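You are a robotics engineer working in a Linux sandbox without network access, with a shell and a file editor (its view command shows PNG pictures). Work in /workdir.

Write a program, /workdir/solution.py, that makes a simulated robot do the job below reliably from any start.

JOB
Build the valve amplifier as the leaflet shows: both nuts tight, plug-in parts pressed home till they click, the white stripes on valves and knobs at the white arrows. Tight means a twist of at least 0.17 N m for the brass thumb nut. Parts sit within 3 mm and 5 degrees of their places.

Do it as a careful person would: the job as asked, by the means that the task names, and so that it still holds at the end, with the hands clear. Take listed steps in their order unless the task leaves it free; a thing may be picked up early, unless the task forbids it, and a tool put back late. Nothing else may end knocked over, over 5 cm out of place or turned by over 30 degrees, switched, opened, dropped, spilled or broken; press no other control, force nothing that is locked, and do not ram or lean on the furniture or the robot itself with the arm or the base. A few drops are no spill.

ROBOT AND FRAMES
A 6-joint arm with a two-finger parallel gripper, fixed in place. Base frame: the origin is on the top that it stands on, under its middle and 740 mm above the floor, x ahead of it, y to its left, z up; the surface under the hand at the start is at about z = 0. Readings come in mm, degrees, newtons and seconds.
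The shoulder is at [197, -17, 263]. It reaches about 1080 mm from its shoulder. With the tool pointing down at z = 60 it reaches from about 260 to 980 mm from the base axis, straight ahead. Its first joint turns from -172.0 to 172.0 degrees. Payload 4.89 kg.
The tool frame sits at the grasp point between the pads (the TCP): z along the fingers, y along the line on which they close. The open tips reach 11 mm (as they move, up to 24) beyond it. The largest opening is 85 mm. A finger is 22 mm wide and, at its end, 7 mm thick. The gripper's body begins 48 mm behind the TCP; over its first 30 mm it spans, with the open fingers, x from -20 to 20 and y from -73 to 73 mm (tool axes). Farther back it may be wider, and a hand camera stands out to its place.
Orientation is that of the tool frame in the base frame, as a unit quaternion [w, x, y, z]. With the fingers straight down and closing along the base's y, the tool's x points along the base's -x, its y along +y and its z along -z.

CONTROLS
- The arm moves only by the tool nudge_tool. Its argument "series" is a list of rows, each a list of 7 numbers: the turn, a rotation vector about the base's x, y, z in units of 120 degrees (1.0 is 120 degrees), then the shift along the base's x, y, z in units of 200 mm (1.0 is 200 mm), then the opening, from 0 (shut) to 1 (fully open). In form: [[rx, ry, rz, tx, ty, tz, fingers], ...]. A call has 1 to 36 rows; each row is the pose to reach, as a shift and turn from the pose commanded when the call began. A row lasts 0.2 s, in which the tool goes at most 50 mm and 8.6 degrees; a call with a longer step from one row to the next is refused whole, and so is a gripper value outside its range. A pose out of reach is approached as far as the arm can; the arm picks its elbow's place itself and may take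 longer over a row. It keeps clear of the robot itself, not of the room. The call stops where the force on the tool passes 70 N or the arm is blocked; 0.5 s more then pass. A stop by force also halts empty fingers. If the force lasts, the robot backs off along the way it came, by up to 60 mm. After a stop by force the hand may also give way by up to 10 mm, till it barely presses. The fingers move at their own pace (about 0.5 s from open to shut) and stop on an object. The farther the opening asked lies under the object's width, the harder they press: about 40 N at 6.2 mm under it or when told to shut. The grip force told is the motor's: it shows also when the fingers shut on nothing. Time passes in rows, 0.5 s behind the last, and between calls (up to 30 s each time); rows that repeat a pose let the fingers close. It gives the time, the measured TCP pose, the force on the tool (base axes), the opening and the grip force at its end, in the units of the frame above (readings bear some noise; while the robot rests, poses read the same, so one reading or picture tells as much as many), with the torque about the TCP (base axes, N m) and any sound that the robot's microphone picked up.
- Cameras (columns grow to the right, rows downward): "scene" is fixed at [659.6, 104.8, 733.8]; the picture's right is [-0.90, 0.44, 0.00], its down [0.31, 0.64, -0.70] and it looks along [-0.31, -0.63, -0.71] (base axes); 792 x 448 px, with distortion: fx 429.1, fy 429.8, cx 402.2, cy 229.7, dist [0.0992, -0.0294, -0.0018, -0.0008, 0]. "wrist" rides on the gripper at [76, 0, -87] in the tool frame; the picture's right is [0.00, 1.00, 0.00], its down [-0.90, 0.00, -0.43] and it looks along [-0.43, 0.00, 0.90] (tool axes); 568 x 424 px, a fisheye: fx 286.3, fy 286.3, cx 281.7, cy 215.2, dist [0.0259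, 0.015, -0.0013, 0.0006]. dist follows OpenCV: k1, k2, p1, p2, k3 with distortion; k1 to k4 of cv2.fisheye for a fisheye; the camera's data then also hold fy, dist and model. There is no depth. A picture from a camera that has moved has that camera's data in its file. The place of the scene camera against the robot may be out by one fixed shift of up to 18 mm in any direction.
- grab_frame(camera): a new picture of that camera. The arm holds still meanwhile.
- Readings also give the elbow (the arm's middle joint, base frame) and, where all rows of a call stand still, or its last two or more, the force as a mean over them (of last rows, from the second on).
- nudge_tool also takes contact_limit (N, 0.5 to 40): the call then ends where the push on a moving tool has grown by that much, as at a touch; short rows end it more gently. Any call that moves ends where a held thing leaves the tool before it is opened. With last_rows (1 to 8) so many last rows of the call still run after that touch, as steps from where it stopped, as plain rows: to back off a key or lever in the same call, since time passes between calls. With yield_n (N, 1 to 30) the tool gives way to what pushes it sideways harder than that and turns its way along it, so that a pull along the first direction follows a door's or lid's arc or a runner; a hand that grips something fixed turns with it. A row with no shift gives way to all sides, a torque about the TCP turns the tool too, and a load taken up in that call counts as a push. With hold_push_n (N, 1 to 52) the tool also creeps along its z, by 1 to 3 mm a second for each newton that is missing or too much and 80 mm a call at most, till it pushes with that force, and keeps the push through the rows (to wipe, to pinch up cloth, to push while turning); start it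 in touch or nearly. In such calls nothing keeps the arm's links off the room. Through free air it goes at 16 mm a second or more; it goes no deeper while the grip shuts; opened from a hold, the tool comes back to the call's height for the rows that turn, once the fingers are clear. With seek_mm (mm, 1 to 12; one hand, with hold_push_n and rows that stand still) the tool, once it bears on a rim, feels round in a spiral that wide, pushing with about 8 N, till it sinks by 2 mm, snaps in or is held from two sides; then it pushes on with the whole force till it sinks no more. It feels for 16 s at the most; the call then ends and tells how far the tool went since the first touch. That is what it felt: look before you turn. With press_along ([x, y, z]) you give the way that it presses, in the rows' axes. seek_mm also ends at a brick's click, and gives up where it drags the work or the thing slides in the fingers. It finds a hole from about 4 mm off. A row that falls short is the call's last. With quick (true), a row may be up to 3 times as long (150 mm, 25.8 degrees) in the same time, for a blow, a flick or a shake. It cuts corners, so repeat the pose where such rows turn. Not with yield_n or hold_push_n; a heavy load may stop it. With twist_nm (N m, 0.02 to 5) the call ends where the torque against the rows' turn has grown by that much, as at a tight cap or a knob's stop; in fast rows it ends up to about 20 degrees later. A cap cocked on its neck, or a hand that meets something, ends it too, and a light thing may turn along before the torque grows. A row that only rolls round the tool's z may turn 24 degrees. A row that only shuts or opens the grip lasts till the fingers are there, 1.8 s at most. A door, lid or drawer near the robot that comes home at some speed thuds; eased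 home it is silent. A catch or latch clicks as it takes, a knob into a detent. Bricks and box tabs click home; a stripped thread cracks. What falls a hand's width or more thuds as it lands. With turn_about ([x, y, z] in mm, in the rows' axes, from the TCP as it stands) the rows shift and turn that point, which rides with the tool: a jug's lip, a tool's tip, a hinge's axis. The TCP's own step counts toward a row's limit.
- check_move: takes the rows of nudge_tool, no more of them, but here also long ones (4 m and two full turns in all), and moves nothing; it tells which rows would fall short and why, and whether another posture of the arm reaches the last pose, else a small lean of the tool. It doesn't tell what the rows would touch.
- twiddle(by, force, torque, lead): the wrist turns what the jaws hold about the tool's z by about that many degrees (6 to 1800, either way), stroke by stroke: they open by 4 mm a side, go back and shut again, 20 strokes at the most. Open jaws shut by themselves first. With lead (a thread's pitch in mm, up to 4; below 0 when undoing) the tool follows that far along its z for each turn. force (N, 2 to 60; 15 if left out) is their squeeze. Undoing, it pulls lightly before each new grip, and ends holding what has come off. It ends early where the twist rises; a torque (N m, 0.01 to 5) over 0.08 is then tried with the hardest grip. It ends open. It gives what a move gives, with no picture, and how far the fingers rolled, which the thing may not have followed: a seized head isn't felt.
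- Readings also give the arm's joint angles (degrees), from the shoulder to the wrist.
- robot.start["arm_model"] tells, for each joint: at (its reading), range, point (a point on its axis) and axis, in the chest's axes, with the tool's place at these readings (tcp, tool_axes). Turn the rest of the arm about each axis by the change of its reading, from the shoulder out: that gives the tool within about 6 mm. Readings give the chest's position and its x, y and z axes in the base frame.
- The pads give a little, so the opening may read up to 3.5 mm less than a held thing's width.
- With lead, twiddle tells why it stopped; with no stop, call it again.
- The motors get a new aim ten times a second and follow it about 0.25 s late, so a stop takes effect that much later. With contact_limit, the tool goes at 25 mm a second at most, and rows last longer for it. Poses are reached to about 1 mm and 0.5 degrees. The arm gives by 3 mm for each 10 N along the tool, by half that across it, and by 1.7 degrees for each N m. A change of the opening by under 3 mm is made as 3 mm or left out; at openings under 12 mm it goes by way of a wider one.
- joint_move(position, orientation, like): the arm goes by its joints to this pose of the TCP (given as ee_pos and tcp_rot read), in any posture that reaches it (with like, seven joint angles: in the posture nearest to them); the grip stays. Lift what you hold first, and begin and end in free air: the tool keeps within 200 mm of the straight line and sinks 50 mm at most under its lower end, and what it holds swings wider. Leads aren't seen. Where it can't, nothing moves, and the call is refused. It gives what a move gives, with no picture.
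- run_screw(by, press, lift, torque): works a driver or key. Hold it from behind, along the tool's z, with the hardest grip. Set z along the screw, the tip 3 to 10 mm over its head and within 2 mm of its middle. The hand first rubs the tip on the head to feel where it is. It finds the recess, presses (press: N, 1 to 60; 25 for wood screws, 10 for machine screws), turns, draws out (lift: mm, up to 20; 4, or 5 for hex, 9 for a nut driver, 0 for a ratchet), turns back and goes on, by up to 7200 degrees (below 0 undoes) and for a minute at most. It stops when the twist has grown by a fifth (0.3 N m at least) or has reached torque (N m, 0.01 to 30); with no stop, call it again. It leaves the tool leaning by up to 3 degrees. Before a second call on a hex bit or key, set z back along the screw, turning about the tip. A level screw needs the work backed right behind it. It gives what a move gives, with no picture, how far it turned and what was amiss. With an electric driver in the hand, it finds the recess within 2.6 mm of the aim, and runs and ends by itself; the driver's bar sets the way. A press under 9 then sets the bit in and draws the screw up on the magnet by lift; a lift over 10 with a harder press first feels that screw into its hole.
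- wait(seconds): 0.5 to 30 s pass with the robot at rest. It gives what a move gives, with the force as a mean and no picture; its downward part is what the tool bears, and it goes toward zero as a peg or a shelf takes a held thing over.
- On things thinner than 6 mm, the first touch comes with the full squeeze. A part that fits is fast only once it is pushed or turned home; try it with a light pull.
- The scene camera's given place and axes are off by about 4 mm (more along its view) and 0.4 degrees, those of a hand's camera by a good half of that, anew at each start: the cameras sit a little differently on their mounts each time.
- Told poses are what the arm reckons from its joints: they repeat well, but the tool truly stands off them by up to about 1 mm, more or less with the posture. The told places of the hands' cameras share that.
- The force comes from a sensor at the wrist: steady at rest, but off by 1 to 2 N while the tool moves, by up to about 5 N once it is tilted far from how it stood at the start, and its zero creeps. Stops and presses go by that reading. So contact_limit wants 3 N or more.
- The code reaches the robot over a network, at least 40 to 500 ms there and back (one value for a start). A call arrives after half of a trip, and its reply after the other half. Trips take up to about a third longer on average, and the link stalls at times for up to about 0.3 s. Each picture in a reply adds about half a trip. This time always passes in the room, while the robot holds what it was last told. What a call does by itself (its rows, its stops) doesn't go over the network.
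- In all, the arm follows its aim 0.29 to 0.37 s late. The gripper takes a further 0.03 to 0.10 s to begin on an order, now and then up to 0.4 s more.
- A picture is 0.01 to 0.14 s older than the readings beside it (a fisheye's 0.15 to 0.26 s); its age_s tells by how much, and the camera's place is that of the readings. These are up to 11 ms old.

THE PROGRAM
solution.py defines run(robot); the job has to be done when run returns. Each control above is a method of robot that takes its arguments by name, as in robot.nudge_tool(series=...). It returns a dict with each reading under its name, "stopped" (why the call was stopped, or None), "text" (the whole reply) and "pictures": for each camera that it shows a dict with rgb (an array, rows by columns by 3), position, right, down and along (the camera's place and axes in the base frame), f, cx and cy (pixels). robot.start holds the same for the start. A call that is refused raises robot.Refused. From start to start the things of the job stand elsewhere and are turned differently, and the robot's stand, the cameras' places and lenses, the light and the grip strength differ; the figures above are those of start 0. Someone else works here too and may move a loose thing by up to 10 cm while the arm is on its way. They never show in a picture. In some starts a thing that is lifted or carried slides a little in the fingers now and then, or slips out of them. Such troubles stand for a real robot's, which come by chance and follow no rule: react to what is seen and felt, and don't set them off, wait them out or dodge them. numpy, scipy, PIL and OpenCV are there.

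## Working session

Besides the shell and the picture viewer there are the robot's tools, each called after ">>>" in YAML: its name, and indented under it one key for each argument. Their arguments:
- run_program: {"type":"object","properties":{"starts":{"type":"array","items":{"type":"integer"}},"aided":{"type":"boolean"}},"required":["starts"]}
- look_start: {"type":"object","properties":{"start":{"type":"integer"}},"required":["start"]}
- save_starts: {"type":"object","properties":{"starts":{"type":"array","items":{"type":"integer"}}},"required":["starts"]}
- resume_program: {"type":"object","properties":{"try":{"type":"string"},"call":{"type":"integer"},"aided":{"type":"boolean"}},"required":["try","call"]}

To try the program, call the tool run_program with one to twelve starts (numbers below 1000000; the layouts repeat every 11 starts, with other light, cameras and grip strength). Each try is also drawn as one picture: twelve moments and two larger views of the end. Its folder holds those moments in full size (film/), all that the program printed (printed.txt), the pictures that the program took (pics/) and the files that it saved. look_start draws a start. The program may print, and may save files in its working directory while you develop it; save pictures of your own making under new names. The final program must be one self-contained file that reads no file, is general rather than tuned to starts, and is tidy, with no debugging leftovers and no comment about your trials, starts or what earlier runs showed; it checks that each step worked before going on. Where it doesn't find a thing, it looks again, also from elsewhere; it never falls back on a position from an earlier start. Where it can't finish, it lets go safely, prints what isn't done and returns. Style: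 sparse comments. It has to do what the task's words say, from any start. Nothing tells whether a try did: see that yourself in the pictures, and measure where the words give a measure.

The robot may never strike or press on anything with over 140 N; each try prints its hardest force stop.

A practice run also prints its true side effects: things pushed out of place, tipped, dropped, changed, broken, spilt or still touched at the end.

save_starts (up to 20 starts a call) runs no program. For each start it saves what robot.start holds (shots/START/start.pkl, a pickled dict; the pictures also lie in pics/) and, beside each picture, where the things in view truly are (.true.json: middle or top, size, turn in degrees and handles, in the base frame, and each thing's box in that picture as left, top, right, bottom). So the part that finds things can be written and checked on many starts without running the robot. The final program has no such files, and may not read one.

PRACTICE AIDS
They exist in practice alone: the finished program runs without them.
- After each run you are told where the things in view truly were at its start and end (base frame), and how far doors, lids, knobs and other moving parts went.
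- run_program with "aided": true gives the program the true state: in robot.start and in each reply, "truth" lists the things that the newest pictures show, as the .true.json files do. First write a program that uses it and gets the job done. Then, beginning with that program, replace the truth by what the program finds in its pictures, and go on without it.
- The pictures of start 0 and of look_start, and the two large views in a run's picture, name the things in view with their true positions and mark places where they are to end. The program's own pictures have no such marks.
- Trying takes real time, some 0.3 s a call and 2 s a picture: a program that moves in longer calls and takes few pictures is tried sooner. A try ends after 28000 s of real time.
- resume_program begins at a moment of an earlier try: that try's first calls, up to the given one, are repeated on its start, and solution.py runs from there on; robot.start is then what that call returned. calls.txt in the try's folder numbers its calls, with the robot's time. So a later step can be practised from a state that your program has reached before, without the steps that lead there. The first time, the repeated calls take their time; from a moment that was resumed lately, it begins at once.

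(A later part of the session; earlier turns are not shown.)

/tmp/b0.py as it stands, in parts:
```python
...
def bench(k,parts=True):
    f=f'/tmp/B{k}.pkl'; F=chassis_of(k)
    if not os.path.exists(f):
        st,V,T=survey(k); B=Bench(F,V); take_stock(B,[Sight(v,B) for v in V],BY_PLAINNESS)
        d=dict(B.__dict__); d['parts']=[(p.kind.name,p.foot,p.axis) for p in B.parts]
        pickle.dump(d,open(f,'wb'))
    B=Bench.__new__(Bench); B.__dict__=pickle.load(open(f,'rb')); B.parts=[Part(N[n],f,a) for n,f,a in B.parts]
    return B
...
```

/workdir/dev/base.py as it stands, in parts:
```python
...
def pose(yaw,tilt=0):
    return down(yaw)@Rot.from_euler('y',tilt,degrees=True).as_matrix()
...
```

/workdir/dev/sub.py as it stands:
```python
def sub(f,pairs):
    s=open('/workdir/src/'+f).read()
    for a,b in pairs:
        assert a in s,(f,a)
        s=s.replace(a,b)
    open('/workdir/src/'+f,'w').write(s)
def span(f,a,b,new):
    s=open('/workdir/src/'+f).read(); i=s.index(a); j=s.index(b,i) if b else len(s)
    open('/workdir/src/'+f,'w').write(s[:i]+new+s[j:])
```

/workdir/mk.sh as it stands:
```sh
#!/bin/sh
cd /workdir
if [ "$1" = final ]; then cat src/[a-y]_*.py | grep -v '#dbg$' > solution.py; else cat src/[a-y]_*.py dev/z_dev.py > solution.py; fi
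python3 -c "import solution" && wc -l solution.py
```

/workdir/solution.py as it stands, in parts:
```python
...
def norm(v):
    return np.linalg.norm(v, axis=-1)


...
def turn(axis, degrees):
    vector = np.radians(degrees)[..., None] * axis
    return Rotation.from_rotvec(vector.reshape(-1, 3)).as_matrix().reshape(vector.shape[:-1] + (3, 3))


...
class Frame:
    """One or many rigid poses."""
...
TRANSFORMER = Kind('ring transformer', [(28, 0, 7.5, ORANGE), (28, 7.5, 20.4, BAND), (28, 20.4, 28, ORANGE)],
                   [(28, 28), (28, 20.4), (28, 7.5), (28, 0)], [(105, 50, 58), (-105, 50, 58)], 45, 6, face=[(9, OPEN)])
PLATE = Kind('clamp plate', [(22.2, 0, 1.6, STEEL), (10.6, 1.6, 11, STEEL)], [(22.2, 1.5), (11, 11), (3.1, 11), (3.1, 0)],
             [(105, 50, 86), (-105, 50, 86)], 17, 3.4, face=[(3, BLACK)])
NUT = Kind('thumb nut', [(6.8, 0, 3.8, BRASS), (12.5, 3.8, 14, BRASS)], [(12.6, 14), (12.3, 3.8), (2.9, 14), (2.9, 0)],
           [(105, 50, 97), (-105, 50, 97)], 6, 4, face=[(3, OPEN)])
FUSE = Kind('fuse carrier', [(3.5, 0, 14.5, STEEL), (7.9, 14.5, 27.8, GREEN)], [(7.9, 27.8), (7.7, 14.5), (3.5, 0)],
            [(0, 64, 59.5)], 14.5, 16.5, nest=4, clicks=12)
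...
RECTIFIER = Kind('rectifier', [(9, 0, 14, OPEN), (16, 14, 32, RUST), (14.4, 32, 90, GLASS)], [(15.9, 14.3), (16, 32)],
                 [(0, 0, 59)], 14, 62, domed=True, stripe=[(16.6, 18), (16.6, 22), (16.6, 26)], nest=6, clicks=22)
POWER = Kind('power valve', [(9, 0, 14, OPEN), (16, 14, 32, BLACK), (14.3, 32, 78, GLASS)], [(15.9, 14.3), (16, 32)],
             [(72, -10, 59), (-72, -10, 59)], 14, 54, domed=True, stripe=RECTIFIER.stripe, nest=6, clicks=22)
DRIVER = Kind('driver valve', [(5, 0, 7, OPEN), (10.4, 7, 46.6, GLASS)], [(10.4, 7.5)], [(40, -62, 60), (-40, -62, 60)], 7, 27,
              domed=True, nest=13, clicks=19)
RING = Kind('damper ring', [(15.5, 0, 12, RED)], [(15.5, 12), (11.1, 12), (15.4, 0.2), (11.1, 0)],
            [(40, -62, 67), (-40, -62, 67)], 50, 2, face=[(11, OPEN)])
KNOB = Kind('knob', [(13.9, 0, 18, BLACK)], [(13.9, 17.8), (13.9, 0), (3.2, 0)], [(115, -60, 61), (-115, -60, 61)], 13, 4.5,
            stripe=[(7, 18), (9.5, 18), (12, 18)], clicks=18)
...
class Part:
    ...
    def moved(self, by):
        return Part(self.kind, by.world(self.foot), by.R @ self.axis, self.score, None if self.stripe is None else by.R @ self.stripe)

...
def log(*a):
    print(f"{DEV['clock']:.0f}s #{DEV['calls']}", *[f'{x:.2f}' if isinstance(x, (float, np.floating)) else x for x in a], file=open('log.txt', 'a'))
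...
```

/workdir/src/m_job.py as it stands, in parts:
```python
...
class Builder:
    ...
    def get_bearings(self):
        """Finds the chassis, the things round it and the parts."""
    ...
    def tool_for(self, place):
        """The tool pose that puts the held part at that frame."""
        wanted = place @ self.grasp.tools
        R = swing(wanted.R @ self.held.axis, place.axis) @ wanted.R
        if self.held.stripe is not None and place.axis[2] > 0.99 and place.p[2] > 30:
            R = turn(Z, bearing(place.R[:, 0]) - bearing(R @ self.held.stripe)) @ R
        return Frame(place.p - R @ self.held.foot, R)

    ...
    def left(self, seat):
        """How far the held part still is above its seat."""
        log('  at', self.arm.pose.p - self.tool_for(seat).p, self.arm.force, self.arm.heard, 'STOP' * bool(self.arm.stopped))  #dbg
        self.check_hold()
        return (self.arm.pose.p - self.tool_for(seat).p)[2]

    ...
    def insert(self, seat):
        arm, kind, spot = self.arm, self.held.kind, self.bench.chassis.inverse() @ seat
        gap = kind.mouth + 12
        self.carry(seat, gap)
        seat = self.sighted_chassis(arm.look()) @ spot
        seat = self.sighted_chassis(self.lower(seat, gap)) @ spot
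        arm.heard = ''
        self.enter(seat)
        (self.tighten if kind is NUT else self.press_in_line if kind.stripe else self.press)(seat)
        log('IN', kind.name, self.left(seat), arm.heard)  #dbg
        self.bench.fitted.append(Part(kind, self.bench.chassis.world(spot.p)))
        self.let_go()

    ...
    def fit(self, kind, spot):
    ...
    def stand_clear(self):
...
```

```bash
cd /workdir && for f in runs/015*/printed.txt runs/015*/log.txt runs/017*/log.txt runs/018*/log.txt runs/019*/log.txt; do [ -f $f ] || continue; awk -v f=$f '/ grip /{g=$1" "$2} / near /{n=$0} /SETBACK/ && !/twist at|does not (meet|run)|no way/{print f, "grip@"g; print "     " substr(n,1,70); print "     " substr($0,1,60) " ... " substr($0,length($0)-26)}' $f; done | head -150
```

```text
runs/015_start10/printed.txt grip@117s #55
     108s #49 near <ring  [ 393.6 -699.5   14. ] s5.6 T[ 0.4 -0.5  0. ]> [-
     121s #57 SETBACK the ring transformer slipped out | stopped  ...  one [ 393.4 -699.2  125.8]
runs/015_start10/printed.txt grip@556s #251
     546s #245 near <thumb [ 185.4 -800.7    7. ] s5.2 T[-0.4 -0.3  0. ]> [
     557s #252 SETBACK the thumb nut slipped out | stopped in row ...  one [ 185.  -801.    47.3]
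runs/015_start3/printed.txt grip@320s #203
     487s #228 near <thumb [ 322.3 -633.5    7. ] s5.5> [ 0.53  0.64 -0.  ]
     487s #228 SETBACK the thumb nut has been moved | None [ 321. ... None [ 321.6 -634.6   47.6]
runs/015_start3/printed.txt grip@524s #253
     516s #247 near <thumb [ 264.8 -592.6    7. ] s4.7 T[ 0.2 -0.4 -0. ]> [
     527s #255 SETBACK the thumb nut slipped out | stopped in row ...  one [ 264.9 -591.7  151. ]
runs/015_start3/printed.txt grip@565s #279
     557s #273 near <thumb [ 265.3 -590.9    7. ] s5.8 T[-0.3 -1.1 -0. ]> [
     568s #281 SETBACK the thumb nut slipped out | stopped in row ...  one [ 265.3 -590.8  145.7]
runs/015_start8/printed.txt grip@154s #83
     180s #103 near <clamp [ 307.1 -734.1    5.5] s5.9> [ 0.26 -0.22  0.  ]
     180s #103 SETBACK the clamp plate has been moved | None [ 30 ... None [ 306.6 -734.    45.5]
runs/017_start13/log.txt grip@300s #152
     334s #169 near <clamp [788.3  78.7   5.5] s6.0> [0. 0. 0.] -2.63 0.00
     334s #169 SETBACK the clamp plate has been moved | None [792 ...  | None [792.8  81.5  48.2]
runs/017_start3/log.txt grip@1077s #480
     1067s #474 near <power [   2.  -273.3   16.2] s4.2 ax[ 0.05 -1.   -0.0
     1078s #481 SETBACK the power valve slipped out | stopped in  ...  one [   9.3 -255.7   56.3]
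runs/017_start3/log.txt grip@1357s #651
     1349s #645 near <dampe [ 102.6 -636.9    6. ] s6.1 T[ 0.4 -1.1 -0. ]> 
     1360s #653 SETBACK the damper ring slipped out | stopped in  ...  one [ 103.  -637.   152.7]
runs/017_start6/log.txt grip@
     112s #50 near <ring  [ 219.6 -786.7   14. ] s4.9> [0. 0. 0.] -2.78 0.0
     112s #50 SETBACK the ring transformer has been moved | None  ... None [ 219.2 -786.2   58. ]
runs/017_start6/log.txt grip@217s #107
     207s #101 near <ring  [ 124.2 -770.7   14. ] s5.0 T[-0.2 -0.3  0. ]> [
     221s #109 SETBACK the ring transformer slipped out | stopped ...  one [ 124.3 -770.6  156.1]
runs/017_start8/log.txt grip@
     118s #53 near <ring  [ 510.  -751.6   14. ] s5.3> [0. 0. 0.] -2.72 0.0
     118s #53 SETBACK the ring transformer has been moved | None  ... None [ 509.7 -751.5   58.2]
runs/019_start18/log.txt grip@630s #254
     621s #248 near <thumb [525.1 -96.4   7. ] s5.8 T[-0.1 -0.6  0. ]> [-0.
     634s #256 SETBACK the thumb nut slipped out | stopped in row ... red one [524.7 -97.1 157.9]
```

```bash
cd /workdir && cat > /tmp/e.py <<'EOF'
exec(open('/workdir/dev/sub.py').read())
sub('m_job.py',[("log('IN', kind.name, self.left(seat), arm.heard)","log('IN', kind.name, (arm.pose.p - self.tool_for(seat).p)[2], arm.heard)")])
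EOF
python3 /tmp/e.py; cat > dev/x_subset.py <<'EOF'

def _run(robot):
    b = Builder(robot); b.get_bearings()
    key = min(SUBSETS, key=lambda p: norm(np.subtract(p, b.bench.chassis.p[:2])))
    for kind, i, off in SUBSETS[key]:
        real = b.lower
        def lower(place, gap):
            view = real(place, gap)
            if off and place.p[2] > 30: b.held = b.held.moved(Frame(b.held.foot, turn(b.held.axis, float(off))) @ Frame(-b.held.foot))
            return view
        b.lower = lower
        if off > 10:
            press = b.press_in_line
            b.press_in_line = lambda seat: (b.press(seat), press(seat))
        try: b.fit(kind, kind.seats[i])
        except Setback as e: log('GAVE UP', e)
        b.lower = real; b.__dict__.pop('press_in_line', None)
    b.stand_clear()
SUBSETS = {(548, 317): [(FUSE, 0, 0), (KNOB, 0, 12)], (412, -522): [(POWER, 0, 0), (POWER, 1, 12)],
           (627, 142): [(TRANSFORMER, 0, 0), (PLATE, 0, 0), (NUT, 0, 0)], (300, -553): [(RECTIFIER, 0, 8), (DRIVER, 0, 0), (RING, 0, 0), (KNOB, 0, 8)]}
EOF
./mk.sh; cat dev/x_subset.py >> solution.py; python3 -c "import solution"
```

```text
1933 solution.py
```

>>> run_program:
  starts: [24,19,18,16]
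  aided: true

```text
start 24: the program ran to its end; ended at 317 s after 180 calls; force stops 0; side effects: none; picture: runs/020_start24/film.png
truly, at the start (base frame, mm): amplifier chassis middle [548.0, 317.0, 52.0], turned 176.0 degrees; ring transformer middle [938.0, 165.0, 14.0], turned 171.0 degrees; clamp plate middle [453.0, 478.0, 6.0], turned -9.0 degrees; ring transformer middle [572.0, 149.0, 14.0], turned -79.0 degrees; clamp plate middle [1051.0, 278.0, 6.0], turned -148.0 degrees; red damper ring middle [441.0, 125.0, 6.0], turned 144.0 degrees; red damper ring middle [359.0, 517.0, 6.0], turned -161.0 degrees; brass thumb nut middle [693.0, 483.0, 7.0], turned 163.0 degrees; brass thumb nut middle [834.0, 318.0, 7.0], turned 155.0 degrees; power valve middle [334.0, 268.0, 52.0], turned 178.0 degrees; driver valve middle [337.0, 395.0, 10.0], turned 179.0 degrees; blue capacitor middle [891.0, 332.0, 23.0], turned 84.0 degrees; black knob middle [137.0, 360.0, 9.0], turned -81.0 degrees; power valve middle [347.0, 116.0, 46.0], turned 78.0 degrees; driver valve middle [266.0, 338.0, 42.0], turned 178.0 degrees; blue capacitor middle [684.0, 163.0, 23.0], turned 113.0 degrees
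truly, at the end (base frame, mm): amplifier chassis middle [548.0, 317.0, 52.0], turned 176.0 degrees; ring transformer middle [938.0, 165.0, 14.0], turned 171.0 degrees; clamp plate middle [453.0, 478.0, 6.0], turned -9.0 degrees; ring transformer middle [572.0, 149.0, 14.0], turned -79.0 degrees; clamp plate middle [1051.0, 278.0, 6.0], turned -148.0 degrees; red damper ring middle [441.0, 125.0, 6.0], turned 144.0 degrees; red damper ring middle [359.0, 517.0, 6.0], turned -161.0 degrees; brass thumb nut middle [693.0, 483.0, 7.0], turned 163.0 degrees; brass thumb nut middle [834.0, 318.0, 7.0], turned 155.0 degrees; power valve middle [334.0, 268.0, 52.0], turned 178.0 degrees; driver valve middle [337.0, 395.0, 10.0], turned 179.0 degrees; blue capacitor middle [891.0, 332.0, 23.0], turned 84.0 degrees; black knob middle [438.0, 383.0, 70.0], turned 176.0 degrees; power valve middle [347.0, 116.0, 46.0], turned 78.0 degrees; driver valve middle [266.0, 338.0, 42.0], turned 178.0 degrees; blue capacitor middle [684.0, 163.0, 23.0], turned 113.0 degrees

start 19: the program ran to its end; ended at 330 s after 170 calls; force stops 0; side effects: none; picture: runs/020_start19/film.png
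truly, at the start (base frame, mm): amplifier chassis middle [412.0, -522.0, 52.0], turned 176.0 degrees; ring transformer middle [175.0, -726.0, 14.0], turned -34.0 degrees; clamp plate middle [156.0, -535.0, 6.0], turned 180.0 degrees; ring transformer middle [511.0, -752.0, 14.0], turned -177.0 degrees; clamp plate middle [307.0, -734.0, 6.0], turned 142.0 degrees; red damper ring middle [503.0, -258.0, 6.0], turned 79.0 degrees; red damper ring middle [373.0, -353.0, 6.0], turned -49.0 degrees; brass thumb nut middle [343.0, -667.0, 7.0], turned 52.0 degrees; brass thumb nut middle [423.0, -719.0, 7.0], turned 176.0 degrees; power valve middle [72.0, -258.0, 15.0], turned 95.0 degrees; driver valve middle [341.0, -378.0, 29.0], turned -152.0 degrees; blue capacitor middle [199.0, -972.0, 23.0], turned -159.0 degrees; black knob middle [411.0, -246.0, 9.0], turned 114.0 degrees; power valve middle [182.0, -203.0, 52.0], turned 85.0 degrees; driver valve middle [250.0, -209.0, 42.0], turned 85.0 degrees; blue capacitor middle [312.0, -864.0, 23.0], turned 158.0 degrees
truly, at the end (base frame, mm): amplifier chassis middle [412.0, -522.0, 52.0], turned 176.0 degrees; ring transformer middle [175.0, -726.0, 14.0], turned -34.0 degrees; clamp plate middle [156.0, -535.0, 6.0], turned 180.0 degrees; ring transformer middle [511.0, -752.0, 14.0], turned -177.0 degrees; clamp plate middle [307.0, -734.0, 6.0], turned 142.0 degrees; red damper ring middle [503.0, -258.0, 6.0], turned 79.0 degrees; red damper ring middle [373.0, -353.0, 6.0], turned -49.0 degrees; brass thumb nut middle [343.0, -667.0, 7.0], turned 52.0 degrees; brass thumb nut middle [423.0, -719.0, 7.0], turned 176.0 degrees; power valve middle [485.0, -519.0, 105.0], turned 176.0 degrees; driver valve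 middle [341.0, -378.0, 29.0], turned -152.0 degrees; blue capacitor middle [199.0, -972.0, 23.0], turned -159.0 degrees; black knob middle [411.0, -246.0, 9.0], turned 114.0 degrees; power valve middle [341.0, -509.0, 105.0], turned 177.0 degrees; driver valve middle [250.0, -209.0, 42.0], turned 85.0 degrees; blue capacitor middle [312.0, -864.0, 23.0], turned 158.0 degrees

start 18: the program ran to its end; ended at 538 s after 204 calls; force stops 0; side effects: none; picture: runs/020_start18/film.png
truly, at the start (base frame, mm): amplifier chassis middle [627.0, 142.0, 52.0], turned 124.0 degrees; ring transformer middle [331.0, 151.0, 14.0], turned -92.0 degrees; clamp plate middle [341.0, -25.0, 6.0], turned -138.0 degrees; ring transformer middle [470.0, -106.0, 14.0], turned -99.0 degrees; clamp plate middle [381.0, -197.0, 6.0], turned -131.0 degrees; red damper ring middle [492.0, 331.0, 6.0], turned -169.0 degrees; red damper ring middle [979.0, 216.0, 6.0], turned 19.0 degrees; brass thumb nut middle [472.0, -10.0, 7.0], turned -21.0 degrees; brass thumb nut middle [380.0, 40.0, 7.0], turned -83.0 degrees; power valve middle [637.0, 374.0, 52.0], turned 45.0 degrees; driver valve middle [685.0, 326.0, 42.0], turned 45.0 degrees; blue capacitor middle [384.0, -89.0, 23.0], turned 48.0 degrees; black knob middle [871.0, 280.0, 9.0], turned 45.0 degrees; power valve middle [687.0, 423.0, 52.0], turned 45.0 degrees; driver valve middle [736.0, 319.0, 29.0], turned 35.0 degrees; blue capacitor middle [478.0, 52.0, 23.0], turned -143.0 degrees
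truly, at the end (base frame, mm): amplifier chassis middle [626.0, 143.0, 52.0], turned 124.0 degrees; ring transformer middle [524.0, 200.0, 72.0], turned -117.0 degrees; clamp plate middle [523.0, 201.0, 92.0], turned -97.0 degrees; ring transformer middle [470.0, -106.0, 14.0], turned -99.0 degrees; clamp plate middle [381.0, -197.0, 6.0], turned -131.0 degrees; red damper ring middle [492.0, 331.0, 6.0], turned -169.0 degrees; red damper ring middle [979.0, 216.0, 6.0], turned 19.0 degrees; brass thumb nut middle [472.0, -10.0, 7.0], turned -21.0 degrees; brass thumb nut middle [524.0, 200.0, 104.0], turned 109.0 degrees; power valve middle [637.0, 374.0, 52.0], turned 45.0 degrees; driver valve middle [685.0, 326.0, 42.0], turned 45.0 degrees; blue capacitor middle [384.0, -89.0, 23.0], turned 48.0 degrees; black knob middle [871.0, 280.0, 9.0], turned 45.0 degrees; power valve middle [687.0, 423.0, 52.0], turned 45.0 degrees; driver valve middle [736.0, 319.0, 29.0], turned 35.0 degrees; blue capacitor middle [478.0, 52.0, 23.0], turned -143.0 degrees

start 16: the program ran to its end; ended at 8760 s after 3875 calls; force stops 0; side effects: pressed on hobby felt with the arm or base; picture: runs/020_start16/film.png
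truly, at the start (base frame, mm): amplifier chassis middle [300.0, -553.0, 52.0], turned 86.0 degrees; ring transformer middle [117.0, -908.0, 14.0], turned -146.0 degrees; clamp plate middle [305.0, -787.0, 6.0], turned 7.0 degrees; ring transformer middle [227.0, -980.0, 14.0], turned -13.0 degrees; clamp plate middle [223.0, -884.0, 6.0], turned -64.0 degrees; red damper ring middle [378.0, -793.0, 6.0], turned -53.0 degrees; red damper ring middle [128.0, -291.0, 6.0], turned -8.0 degrees; brass thumb nut middle [446.0, -796.0, 7.0], turned -96.0 degrees; brass thumb nut middle [304.0, -963.0, 7.0], turned -164.0 degrees; power valve middle [237.0, -335.0, 52.0], turned 90.0 degrees; driver valve middle [305.0, -335.0, 42.0], turned 90.0 degrees; blue capacitor middle [469.0, -617.0, 23.0], turned 139.0 degrees; black knob middle [475.0, -354.0, 9.0], turned 42.0 degrees; power valve middle [237.0, -265.0, 52.0], turned 90.0 degrees; driver valve middle [358.0, -295.0, 29.0], turned 21.0 degrees; blue capacitor middle [215.0, -818.0, 23.0], turned -106.0 degrees
truly, at the end (base frame, mm): amplifier chassis middle [300.0, -553.0, 52.0], turned 86.0 degrees; ring transformer middle [117.0, -908.0, 14.0], turned -146.0 degrees; clamp plate middle [305.0, -787.0, 6.0], turned 7.0 degrees; ring transformer middle [227.0, -980.0, 14.0], turned -13.0 degrees; clamp plate middle [223.0, -884.0, 6.0], turned -64.0 degrees; red damper ring middle [362.0, -516.0, 73.0], turned -56.0 degrees; red damper ring middle [128.0, -291.0, 6.0], turned -8.0 degrees; brass thumb nut middle [446.0, -796.0, 7.0], turned -96.0 degrees; brass thumb nut middle [304.0, -963.0, 7.0], turned -164.0 degrees; power valve middle [237.0, -335.0, 52.0], turned 90.0 degrees; driver valve middle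 [305.0, -335.0, 42.0], turned 90.0 degrees; blue capacitor middle [469.0, -617.0, 23.0], turned 139.0 degrees; black knob middle [475.0, -354.0, 9.0], turned 42.0 degrees; power valve middle [237.0, -265.0, 52.0], turned 90.0 degrees; driver valve middle [358.0, -295.0, 29.0], turned 21.0 degrees; blue capacitor middle [215.0, -818.0, 23.0], turned -106.0 degrees
```

```bash
cd /workdir; for r in 24 19; do echo == $r; grep -v "rival\|busy\|twiddle\|stock\|local" runs/020_start$r/log.txt | cut -c1-200; done
```

```text
== 24
36s #30 find chassis [549.29 314.31   0.  ] 0.92
89s #42 chassis [548.78 314.64   0.  ] 176.04 0.84 [-0.51  0.71 -2.25 -0.02  0.13 -0.01]
101s #47 study <fuse  [ 39.  243.9  13.9] s4.5 ax[ 0.  0. -1.]> [3.7, 4.8]
101s #47 plan False 29.61 [ 30.   148.    -2.    20.    90.    25.78] 13 [ 83.19 474.31   7.9 ] [ 91.96  23.42 148.33 153.45 116.72 126.34] [ 49.5   41.45 114.67 110.01  49.85  31.81]
107s #51 near <fuse  [ 39.6 244.   13.9] s4.5 ax[ 0.  0. -1.]> [0.51 0.16 0.  ] -2.71 0.01
107s #51 SETBACK the fuse carrier has been moved | None [ 12.3 259.5  53.5]
115s #58 study <fuse  [ 39.1 246.3  13.9] s-2.7> [-2.5, -2.6]
128s #65 hunt [ 39.05 243.86  13.9 ] <fuse  [ -2.7 328.   13.9] s4.6 ax[ 0.  0. -1.]>
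136s #69 study <fuse  [ -3.  328.6  13.9] s4.9 ax[ 0.  0. -1.]> [4.6, 4.8]
136s #69 plan False 29.42 [330.   148.    -2.    20.    90.    25.78] 13 [ 83.19 474.31   7.9 ] [101.08  37.62 152.55 201.62 120.09  68.  ] [ 49.5   41.45 114.67 110.01  49.85  31.81]
144s #73 near <fuse  [ -1.7 328.9  13.9] s4.9 ax[ 0.  0. -1.]> [1.36 0.31 0.  ] 4.82 0.54
152s #79 grip 16.00 [-0.2  0.4  3. ] [-0.46 -0.37 -1.01] 39.10
161s #84 hold <fuse  [ 68.7 474.   26.1] s4.9 ax[-1.  0. -0.]> change [-0.35 -0.02 -0.  ] None
164s #85 set down -0.30 [-1.1  1.2 -0.6]
177s #92 study <fuse  [ 69.5 471.8   8.8] s3.9 ax[-1.   -0.04 -0.07]> [3.5, 3.8]
186s #95 study <fuse  [ 69.7 470.8   7.7] s4.1 ax[-1.    0.01 -0.05]> [3.3, 3.8, 4.2]
186s #95 plan False 5.36 [180.    52.    -1.    12.     0.     4.92] 13 [789.29  74.31   0.  ] [ 93.36  39.24 123.95 159.59 130.58  95.53] [  8.28  76.38  32.22  70.18 128.21 -37.96]
197s #100 near <fuse  [ 72.1 470.9   7.7] s4.1 ax[-1.    0.01 -0.05]> [2.34 0.09 0.  ] 5.29 0.67
205s #106 grip 15.60 [ 0.3 -0.4  1.8] [ 0.8  -0.02  0.71] 38.90
219s #112 hold <fuse  [789.6  74.4  32.2] s4.1> change [-0.1  -0.19 -0.  ] None
222s #113 set down -0.16 [ 0.8 -0.7 -3. ]
235s #120 study <fuse  [790.3  74.   13.9] s4.9> [5.0, 4.5]
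235s #120 plan True 8.02 [180.    20.     3.76  20.26   0.     0.  ] 13 [544.36 250.79  59.5 ] [-4.22 59.29 57.3  96.64 91.44 -3.97] [ 12.85  32.21  99.03 111.25  89.38   1.7 ]
242s #124 near <fuse  [789.5  73.9  13.9] s4.9> [-0.82 -0.15  0.  ] 4.84 0.73
250s #130 grip 15.60 [0.1 1.4 0.4] [-0.2   0.03  0.41] 38.80
257s #136 hold <fuse  [543.5 251.  100.3] s4.9 ax[ 0. -0.  1.]> change [-0.   0.  -1.8] None
262s #140   at [0.05 0.32 9.7 ] [ 0.2  0.4 -0.4]  STOP
264s #141   at [-0.15  0.32  2.4 ] [0.1 0.1 0.1]  STOP
264s #141   at [-0.15  0.32  2.4 ] [0.1 0.1 0.1]  STOP
266s #142   pressed 15 snap
266s #142 IN fuse carrier -2.30 snap
270s #146 after <fuse  [543.9 250.8  71.7] s0.0> [-0.46 -0.03 -1.73] 0.76 None want y 86.04
279s #150 study <knob [137.5 360.1   9. ] s7.1 T[-0.5 -0.1  0. ] y-171> [6.8, 6.4]
279s #150 stripe -170.98
279s #150 plan True 0.33 [135.    0.    0.    4.5   0.    0. ] 13 [438.19 382.43  61.  ] [ 56.52  22.91 145.66 168.57  90.   -87.49] [ 30.89  25.96 117.23 143.19  90.   -10.15]
283s #154 near <knob [137.8 359.8   9. ] s7.1 T[-0.8  0.2  0. ] y-171> [ 0.29 -0.3   0.  ] 6.39 0.76
291s #160 grip 27.20 [0.8 0.2 1.7] [-0.69 -0.14 -0.16] 38.70
300s #166    stripe seen -0.87
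300s #166 hold <knob [438.  382.6  95.6] s7.1 ax[ 0.   -0.01  1.  ] T[0.  0.4 0.4] y86> change [ 0.14 -0.   -0.  ] (np.float64(86.1), np.float64(85.3))
305s #170   at [ 0.17 -0.01  8.2 ] [-0.1  0.6  0.7]  STOP
307s #171   at [0.07 0.29 1.2 ] [-0.5  0.8  2.1]  STOP
307s #171   at [0.07 0.29 1.2 ] [-0.5  0.8  2.1]  STOP
309s #172   pressed 20 snap
309s #173    stripe seen -12.90
309s #173   error 12.98 <knob [438.2 382.9  70.1] s7.1 T[-0.2  0.1 -0.1] y75> True
311s #175    stripe seen -1.06
311s #175   error 1.03 <knob [438.2 382.8  70.1] s7.1 T[-0.2  0.2 -0.1] y86> True
311s #175 IN knob 0.10 snap
315s #179 after <knob [438.3 382.5  68.7] s0.0 T[-0.3  0.5  1.3] y86> [ 0.08  0.11 -1.27] 0.31 -0.37 want y 86.04
317s #180 END cpu 61.52
== 19
39s #30 find chassis [ 412.23 -523.43    0.  ] 0.81
94s #42 chassis [ 412.06 -523.75    0.  ] 175.77 0.74 [ 1.47 -0.41  4.53 -0.01  0.43 -0.35]
101s #46 study <power [ 181.5 -201.2   52.2] s3.8 T[ 0.5 -1.8 -0.1] y-5> [3.7, 3.6]
101s #46 stripe -7.52
101s #46 plan True 5.30 [  0.   -32.    -5.09  59.83   0.     0.  ] 13 [ 340.99 -508.47   59.  ] [-63.98   8.05 148.65 137.65 116.21 128.01] [-68.5   26.28 126.62 182.28 103.3   22.22]
109s #50 near <power [ 181.2 -201.6   52.2] s3.8 T[ 0.8 -1.4 -0.1] y-5> [-0.31 -0.32  0.  ] 3.86 0.41
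118s #56 grip 28.70 [0.6 1.  1.5] [-0.2   0.46 -0.13] 35.70
129s #62    stripe seen 3.17
129s #62 hold <power [ 341.2 -508.9  132.1] s3.8 ax[-0. -0.  1.] T[-0.2 -0.1 -0.1] y88> change [-0.17 -0.   -0.  ] (np.float64(85.5), np.float64(86.6))
135s #66   at [ 0.5  -0.55  1.3 ] [ 0.4 -0.9  3. ]  STOP
135s #66   at [ 0.5  -0.55  1.3 ] [ 0.4 -0.9  3. ]  STOP
135s #67    stripe seen 0.88
135s #67   error -0.45 <power [ 341.2 -509.1  106.4] s3.8 ax[ 0.01 -0.    1.  ] T[0.8 0.1 0.6] y87 t1> False
135s #67   at [ 0.47 -0.54  1.3 ] [ 0.4 -0.9  3. ]  STOP
138s #68   pressed 26 snap
138s #69    stripe seen 0.58
138s #69   error -0.45 <power [ 340.8 -509.5  105.2] s3.8 ax[0.   0.01 1.  ] T[ 0.2  0.5 -0.2] y87> True
138s #69 IN power valve 0.00 snap
143s #73 after <power [ 340.8 -508.6  104.9] s0.0 T[ 0.2 -0.4  0.1] y87> [-0.24 -0.14 -0.28] 0.44 0.90 want y 85.77
150s #76 look failed [  71.45 -326.6   181.71] None
152s #78 study <power [  72.  -257.2   13.6] s4.2 ax[-1.   -0.05 -0.04] T[-0.  -0.8  1.4] y5 t92> [3.9, 4.0]
156s #80 study <power [  72.2 -257.6   14.1] s4.5 ax[-1.   -0.04 -0.06] T[-0.2 -0.4  0.9] y5 t92> [3.9, 3.9, 4.4]
156s #80 plan False 26.16 [157.5 102.    2.   48.   90.   23.2] 13 [ 460.29 -188.01   16.  ] [-102.94   18.51  146.13  145.32  104.46 -105.62] [-43.66  24.91 133.48 152.57  79.49  60.8 ]
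156s #81 check: would fall short: row 16 (row 16: the arm would meet the robot's body; short by 14.0 mm and 0.0 degrees; no clear posture reaches the last pose from here; it does with the tool turned 
156s #81 plan False 26.67 [ -22.5  -110.     -1.     48.     90.     23.43] 13 [ 460.29 -188.01   16.  ] [-97.03  20.25 145.82 146.88 110.31  79.68] [ -47.77   25.6   131.95  146.4    73.29 -124.41]
156s #82 check: would fall short: row 7 (row 7: the arm would meet the robot's body; short by 17.0 mm and 0.0 degrees; no clear posture reaches the last pose from here; it does with the tool turned by
156s #82 plan False 27.00 [-22.5  -92.    -4.    15.    90.    23.25] 13 [ 460.29 -188.01   16.  ] [-105.05   17.11  145.8   141.08   95.6    72.87] [ -42.1    25.62  133.98  158.68   88.22 -117.12]
156s #83 check: would fall short: row 8 (row 8: the arm would meet the robot's body; short by 13.0 mm and 0.0 degrees; no clear posture reaches the last pose from here; it does with the tool turned by
156s #83 plan False 28.02 [157.5  124.    -2.    51.    90.    24.11] 13 [ 460.29 -188.01   16.  ] [-87.74  24.63 144.61 147.43 121.02 -91.28] [-53.55  28.4  128.23 133.83  64.07  46.14]
156s #84 check: would fall short: row 16 (row 16: the arm would meet the robot's body; short by 26.0 mm and 0.0 degrees; no clear posture reaches the last pose from here; it does with the tool turned 
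156s #84 plan False 30.19 [ -22.5  -132.      3.     54.     90.     24.27] 13 [ 460.29 -188.01   16.  ] [-83.16  27.97 143.72 146.8  127.21  93.94] [ -56.08   31.02  125.59  126.01   59.71 -139.55]
156s #85 check: would fall short: row 7 (row 7: the arm would meet the robot's body; short by 36.0 mm and 0.0 degrees; no clear posture reaches the last pose from here; it does with the tool turned by
156s #85 plan False 35.66 [157.5 140.   -5.   72.   90.   27.6] 13 [ 460.29 -188.01   16.  ] [-81.52  32.17 143.92 148.97 134.46 -83.48] [-56.8   33.76 123.8  119.1   55.17  35.71]
156s #86 check: would fall short: row 17 (row 17: the arm would meet the robot's body; short by 50.0 mm and 0.0 degrees; no clear posture reaches the last pose from here; it does with the tool turned 
156s #86 plan False 36.87 [157.5   82.     3.    15.    90.    23.48] 13 [ 460.29 -188.01   16.  ] [-112.5    16.87  145.67  137.48   89.18 -113.85] [-36.32  26.73 134.83 164.49  97.45  68.49]
156s #87 check: would fall short: row 12, 13, 14, 15, 16 (row 12: the arm would meet the robot's body; short by 5.0 mm and 10.0 degrees; no clear posture reaches the last pose from here; it does with 
156s #87 plan False 37.82 [150.  102.    1.   27.   90.   27.1] 7 [ 460.29 -188.01   16.  ] [ -98.38   21.17  139.94  133.34  104.32 -101.02] [-46.11  24.98 132.73 151.45  79.75  58.33]
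180s #92 near <power [  71.3 -256.9   14.1] s4.5 ax[-1.   -0.04 -0.06] T[ 0.7 -1.1  0.9] y5 t92> [-0.93  0.68  0.  ] 4.54 0.50
188s #97 grip 31.70 [1.3 0.4 0.6] [-0.09 -0.17  0.05] 35.90
198s #102 hold <power [ 471.7 -142.8   34.2] s4.5 ax[0.26 0.97 0.  ] T[ 0.3 -0.2  1.8] y-106 t88> change [ 0.21  0.09 -0.  ] None
202s #103 set down -0.32 [ 0.7 -0.5  1.1]
214s #110 study <power [ 473.5 -143.1   14.3] s4.7 ax[ 0.29  0.96 -0.06] T[-0.5  0.1  1.7] y-105 t92> [4.5, 4.7]
217s #112 study <power [ 473.4 -143.    15.1] s4.7 ax[ 0.27  0.96 -0.05] T[-0.4  0.   0.9] y-105 t92> [4.4, 4.7, 4.1]
217s #112 plan False 5.85 [180.    52.     5.    39.     0.     3.54] 13 [ 472.23 -143.43    0.  ] [-14.87  38.09 130.54 167.7  130.8   91.44] [-34.75  44.05  93.05  85.19  93.74  -2.93]
232s #117 near <power [ 473.5 -143.    15.1] s4.7 ax[ 0.27  0.96 -0.05] T[-0.5 -0.   0.9] y-105 t92> [0.07 0.06 0.  ] 2.90 0.35
242s #123 grip 28.40 [ 0.6 -0.9  3. ] [-0.78  0.51  0.32] 35.90
252s #128 hold <power [ 471.9 -143.    63.5] s4.7 T[ 1.1  0.  -1.5] y-43 t1> change [-0.11  0.13 -0.  ] None
255s #129 set down 1.62 [1.3 0.6 1.6]
269s #136 study <power [ 471.9 -143.2   46.2] s4.4 T[ 0.1  0.2 -0.1] y-44> [4.2, 4.2]
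269s #136 stripe -40.85
269s #136 plan True 2.22 [330.   -10.    -1.97  55.91   0.     0.  ] 13 [ 484.6  -519.09   59.  ] [ -40.21   18.98  128.99  139.35   84.92 -149.74] [-58.76  34.33  94.29 132.81  99.09  65.13]
283s #142 near <power [ 471.7 -142.6   46.2] s4.4 T[ 0.3 -0.4 -0.1] y-44> [-0.11  0.62  0.  ] 3.83 0.46
292s #148 grip 28.70 [ 0.7 -0.3  0. ] [ 0.36 -0.07 -0.74] 36.20
306s #155    stripe seen -4.62
306s #155 hold <power [ 484.7 -519.3  130.2] s4.4 T[ 1.3  0.3 -0.2] y83> change [ 0.04  0.52 -0.  ] (np.float64(85.4), np.float64(80.8))
313s #159   at [-0.23 -0.19  1.4 ] [ 1.  -1.2  1.5]  STOP
313s #159   at [-0.23 -0.19  1.4 ] [ 1.  -1.2  1.5]  STOP
313s #159   at [-0.23 -0.19  1.4 ] [ 1.  -1.2  1.5]  STOP
315s #160   pressed 26 snap
315s #161    stripe seen -10.14
315s #161   error 9.91 <power [ 483.8 -519.6  105.3] s4.4 ax[0.01 0.   1.  ] T[ 1.2 -0.4 -0.3] y76> True
318s #162 HEARD pop
319s #163   at [-0.1  -0.32 11.9 ] [ 0.6 -0.8  0.2] snappop 
323s #164   pressed 26 snappopsnap
323s #165    stripe seen 0.41
323s #165   error -0.15 <power [ 484.  -518.9  105.2] s4.4 ax[0.01 0.01 1.  ] T[ 1.  -0.1 -0.2] y86> True
323s #165 IN power valve -0.00 snappopsnap
328s #169 after <power [ 484.2 -518.9  105. ] s0.0 T[ 0.8 -0.1  0. ] y86> [-0.45  0.25 -0.16] 0.53 -0.42 want y 85.77
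330s #170 END cpu 72.72
```

```bash
cd /workdir && grep -v "rival\|busy\|twiddle\|stock\|local" runs/020_start16/log.txt | cut -c1-220 | head -70; grep -c . runs/020_start16/log.txt; grep "SETB\|GAVE\| IN " runs/020_start16/log.txt | cut -c1-200
```

```text
44s #30 find chassis [ 296.89 -552.47    0.  ] 0.97
182s #71 chassis [ 297.1  -552.32    0.  ] 86.01 0.86 [ 1.44 -1.37  1.71 -0.07  0.22 -0.21]
405s #176 SETBACK no rectifier in sight | None [ 357.  -792.4  345. ]
634s #281 SETBACK no rectifier in sight | None [ 357.2 -792.5  345.2]
870s #386 SETBACK no rectifier in sight | None [ 657.8 -612.2  345.2]
1114s #491 SETBACK no rectifier in sight | None [ 657.2 -612.2  344.9]
1360s #596 SETBACK no rectifier in sight | None [ 357.1 -792.3  345.2]
1594s #700 SETBACK no rectifier in sight | stopped in row 3: the arm was blocked; the commanded pose is now the measured one [ -88.6 -798.   364.9]
1837s #804 SETBACK no rectifier in sight | stopped in row 3: the arm was blocked; the commanded pose is now the measured one [ -90.  -797.5  364.2]
2080s #909 SETBACK no rectifier in sight | None [ 358.  -792.6  344.6]
2314s #1014 SETBACK no rectifier in sight | None [ 357.2 -792.6  345.7]
2559s #1119 SETBACK no rectifier in sight | None [ 357.4 -792.   345.3]
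2806s #1224 SETBACK no rectifier in sight | None [ 357.3 -792.   345.7]
3051s #1329 SETBACK no rectifier in sight | None [ 357.  -792.9  344.8]
3051s #1329 GAVE UP the rectifier could not be fitted
3284s #1434 SETBACK no driver valve in sight | None [ 357.2 -792.5  344.5]
3512s #1539 SETBACK no driver valve in sight | None [ 657.9 -611.8  345.5]
3745s #1644 SETBACK no driver valve in sight | None [ 657.8 -612.1  344.9]
3979s #1749 SETBACK no driver valve in sight | None [ 657.6 -612.4  344.6]
4208s #1854 SETBACK no driver valve in sight | None [ 357.  -793.1  345.5]
4446s #1959 SETBACK no driver valve in sight | None [ 357.3 -792.9  345.1]
4680s #2063 SETBACK no driver valve in sight | stopped in row 2: the arm was blocked (forearm on something outside); the commanded pose is now the measured one [ -91.1 -794.4  347.7]
4919s #2168 SETBACK no driver valve in sight | None [ 357.2 -792.   345.1]
5170s #2273 SETBACK no driver valve in sight | None [ 357.5 -793.   345. ]
5413s #2378 SETBACK no driver valve in sight | None [ 356.6 -792.2  345.1]
5648s #2482 SETBACK no driver valve in sight | None [ 117.  -431.4  344.7]
5900s #2587 SETBACK no driver valve in sight | None [ 117.3 -431.9  345.2]
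5900s #2587 GAVE UP the driver valve could not be fitted
5929s #2591 study <dampe [ 377.5 -793.     6. ] s6.0 T[0.5 0.  0. ]> [6.0, 5.2]
5929s #2591 plan True 0.03 [105.   0.   0.   2.   0.   0.] 13 [ 361.74 -516.73   67.  ] [-77.21  66.22  48.97 115.2   90.    -2.21] [-72.66  31.35 106.69 138.04  90.     6.33]
5937s #2595 near <dampe [ 377.7 -792.9    6. ] s6.0 T[ 0.3 -0.1  0. ]> [0.24 0.09 0.  ] 4.79 0.76
5947s #2601 grip 30.80 [ 2.9 -2.8  0.1] [-0.43  0.42 -0.88] 6.90
5956s #2607 hold <dampe [ 361.6 -516.7  135.9] s6.0 T[ 0.4 -0.3  0.1]> change [-0.24  0.03  0.  ] None
5966s #2611   at [-0.02  0.66  0.2 ] [ 2.9 -2.7  0.8]  STOP
5966s #2611   at [-0.02  0.66  0.2 ] [ 2.9 -2.7  0.8]  STOP
5966s #2611   at [-0.02  0.66  0.2 ] [ 2.9 -2.7  0.8]  STOP
5966s #2611   at [-0.02  0.66  0.2 ] [ 2.9 -2.7  0.8]  STOP
5966s #2611 IN damper ring 0.20 
5971s #2615 after <dampe [ 361.3 -516.5   72.2] s0.0 T[0.7 0.5 0.8]> [-0.46  0.22 -0.78] 0.71 None want y -3.99
6200s #2720 SETBACK no knob in sight | None [ 357.6 -793.2  345.7]
6436s #2825 SETBACK no knob in sight | None [ 357.2 -792.4  345.1]
6668s #2930 SETBACK no knob in sight | None [ 658.1 -611.5  344.7]
6906s #3035 SETBACK no knob in sight | None [ 657.9 -611.8  345.1]
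7130s #3140 SETBACK no knob in sight | None [ 657.2 -611.5  345.2]
7357s #3245 SETBACK no knob in sight | None [ 657.2 -611.8  345.6]
7584s #3350 SETBACK no knob in sight | None [ 357.1 -792.2  344.8]
7818s #3454 SETBACK no knob in sight | stopped in row 2: the arm was blocked; the commanded pose is now the measured one [ -88.1 -794.4  348.6]
8051s #3559 SETBACK no knob in sight | None [ 356.7 -792.   345.8]
8291s #3664 SETBACK no knob in sight | None [ 658.  -612.3  344.7]
8523s #3769 SETBACK no knob in sight | None [ 657.7 -611.8  344.7]
8749s #3874 SETBACK no knob in sight | None [ 657.7 -612.8  345.4]
8749s #3874 GAVE UP the knob could not be fitted
8760s #3875 END cpu 2014.73
349
405s #176 SETBACK no rectifier in sight | None [ 357.  -792.4  345. ]
634s #281 SETBACK no rectifier in sight | None [ 357.2 -792.5  345.2]
870s #386 SETBACK no rectifier in sight | None [ 657.8 -612.2  345.2]
1114s #491 SETBACK no rectifier in sight | None [ 657.2 -612.2  344.9]
1360s #596 SETBACK no rectifier in sight | None [ 357.1 -792.3  345.2]
1594s #700 SETBACK no rectifier in sight | stopped in row 3: the arm was blocked; the commanded pose is now the measured one [ -88.6 -798.   364.9]
1837s #804 SETBACK no rectifier in sight | stopped in row 3: the arm was blocked; the commanded pose is now the measured one [ -90.  -797.5  364.2]
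2080s #909 SETBACK no rectifier in sight | None [ 358.  -792.6  344.6]
2314s #1014 SETBACK no rectifier in sight | None [ 357.2 -792.6  345.7]
2559s #1119 SETBACK no rectifier in sight | None [ 357.4 -792.   345.3]
2806s #1224 SETBACK no rectifier in sight | None [ 357.3 -792.   345.7]
3051s #1329 SETBACK no rectifier in sight | None [ 357.  -792.9  344.8]
3051s #1329 GAVE UP the rectifier could not be fitted
3284s #1434 SETBACK no driver valve in sight | None [ 357.2 -792.5  344.5]
3512s #1539 SETBACK no driver valve in sight | None [ 657.9 -611.8  345.5]
3745s #1644 SETBACK no driver valve in sight | None [ 657.8 -612.1  344.9]
3979s #1749 SETBACK no driver valve in sight | None [ 657.6 -612.4  344.6]
4208s #1854 SETBACK no driver valve in sight | None [ 357.  -793.1  345.5]
4446s #1959 SETBACK no driver valve in sight | None [ 357.3 -792.9  345.1]
4680s #2063 SETBACK no driver valve in sight | stopped in row 2: the arm was blocked (forearm on something outside); the commanded pose is now the measured one [ -91.1 -794.4  347.7]
4919s #2168 SETBACK no driver valve in sight | None [ 357.2 -792.   345.1]
5170s #2273 SETBACK no driver valve in sight | None [ 357.5 -793.   345. ]
5413s #2378 SETBACK no driver valve in sight | None [ 356.6 -792.2  345.1]
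5648s #2482 SETBACK no driver valve in sight | None [ 117.  -431.4  344.7]
5900s #2587 SETBACK no driver valve in sight | None [ 117.3 -431.9  345.2]
5900s #2587 GAVE UP the driver valve could not be fitted
5966s #2611 IN damper ring 0.20 
6200s #2720 SETBACK no knob in sight | None [ 357.6 -793.2  345.7]
6436s #2825 SETBACK no knob in sight | None [ 357.2 -792.4  345.1]
6668s #2930 SETBACK no knob in sight | None [ 658.1 -611.5  344.7]
6906s #3035 SETBACK no knob in sight | None [ 657.9 -611.8  345.1]
7130s #3140 SETBACK no knob in sight | None [ 657.2 -611.5  345.2]
7357s #3245 SETBACK no knob in sight | None [ 657.2 -611.8  345.6]
7584s #3350 SETBACK no knob in sight | None [ 357.1 -792.2  344.8]
7818s #3454 SETBACK no knob in sight | stopped in row 2: the arm was blocked; the commanded pose is now the measured one [ -88.1 -794.4  348.6]
8051s #3559 SETBACK no knob in sight | None [ 356.7 -792.   345.8]
8291s #3664 SETBACK no knob in sight | None [ 658.  -612.3  344.7]
8523s #3769 SETBACK no knob in sight | None [ 657.7 -611.8  344.7]
8749s #3874 SETBACK no knob in sight | None [ 657.7 -612.8  345.4]
8749s #3874 GAVE UP the knob could not be fitted
```

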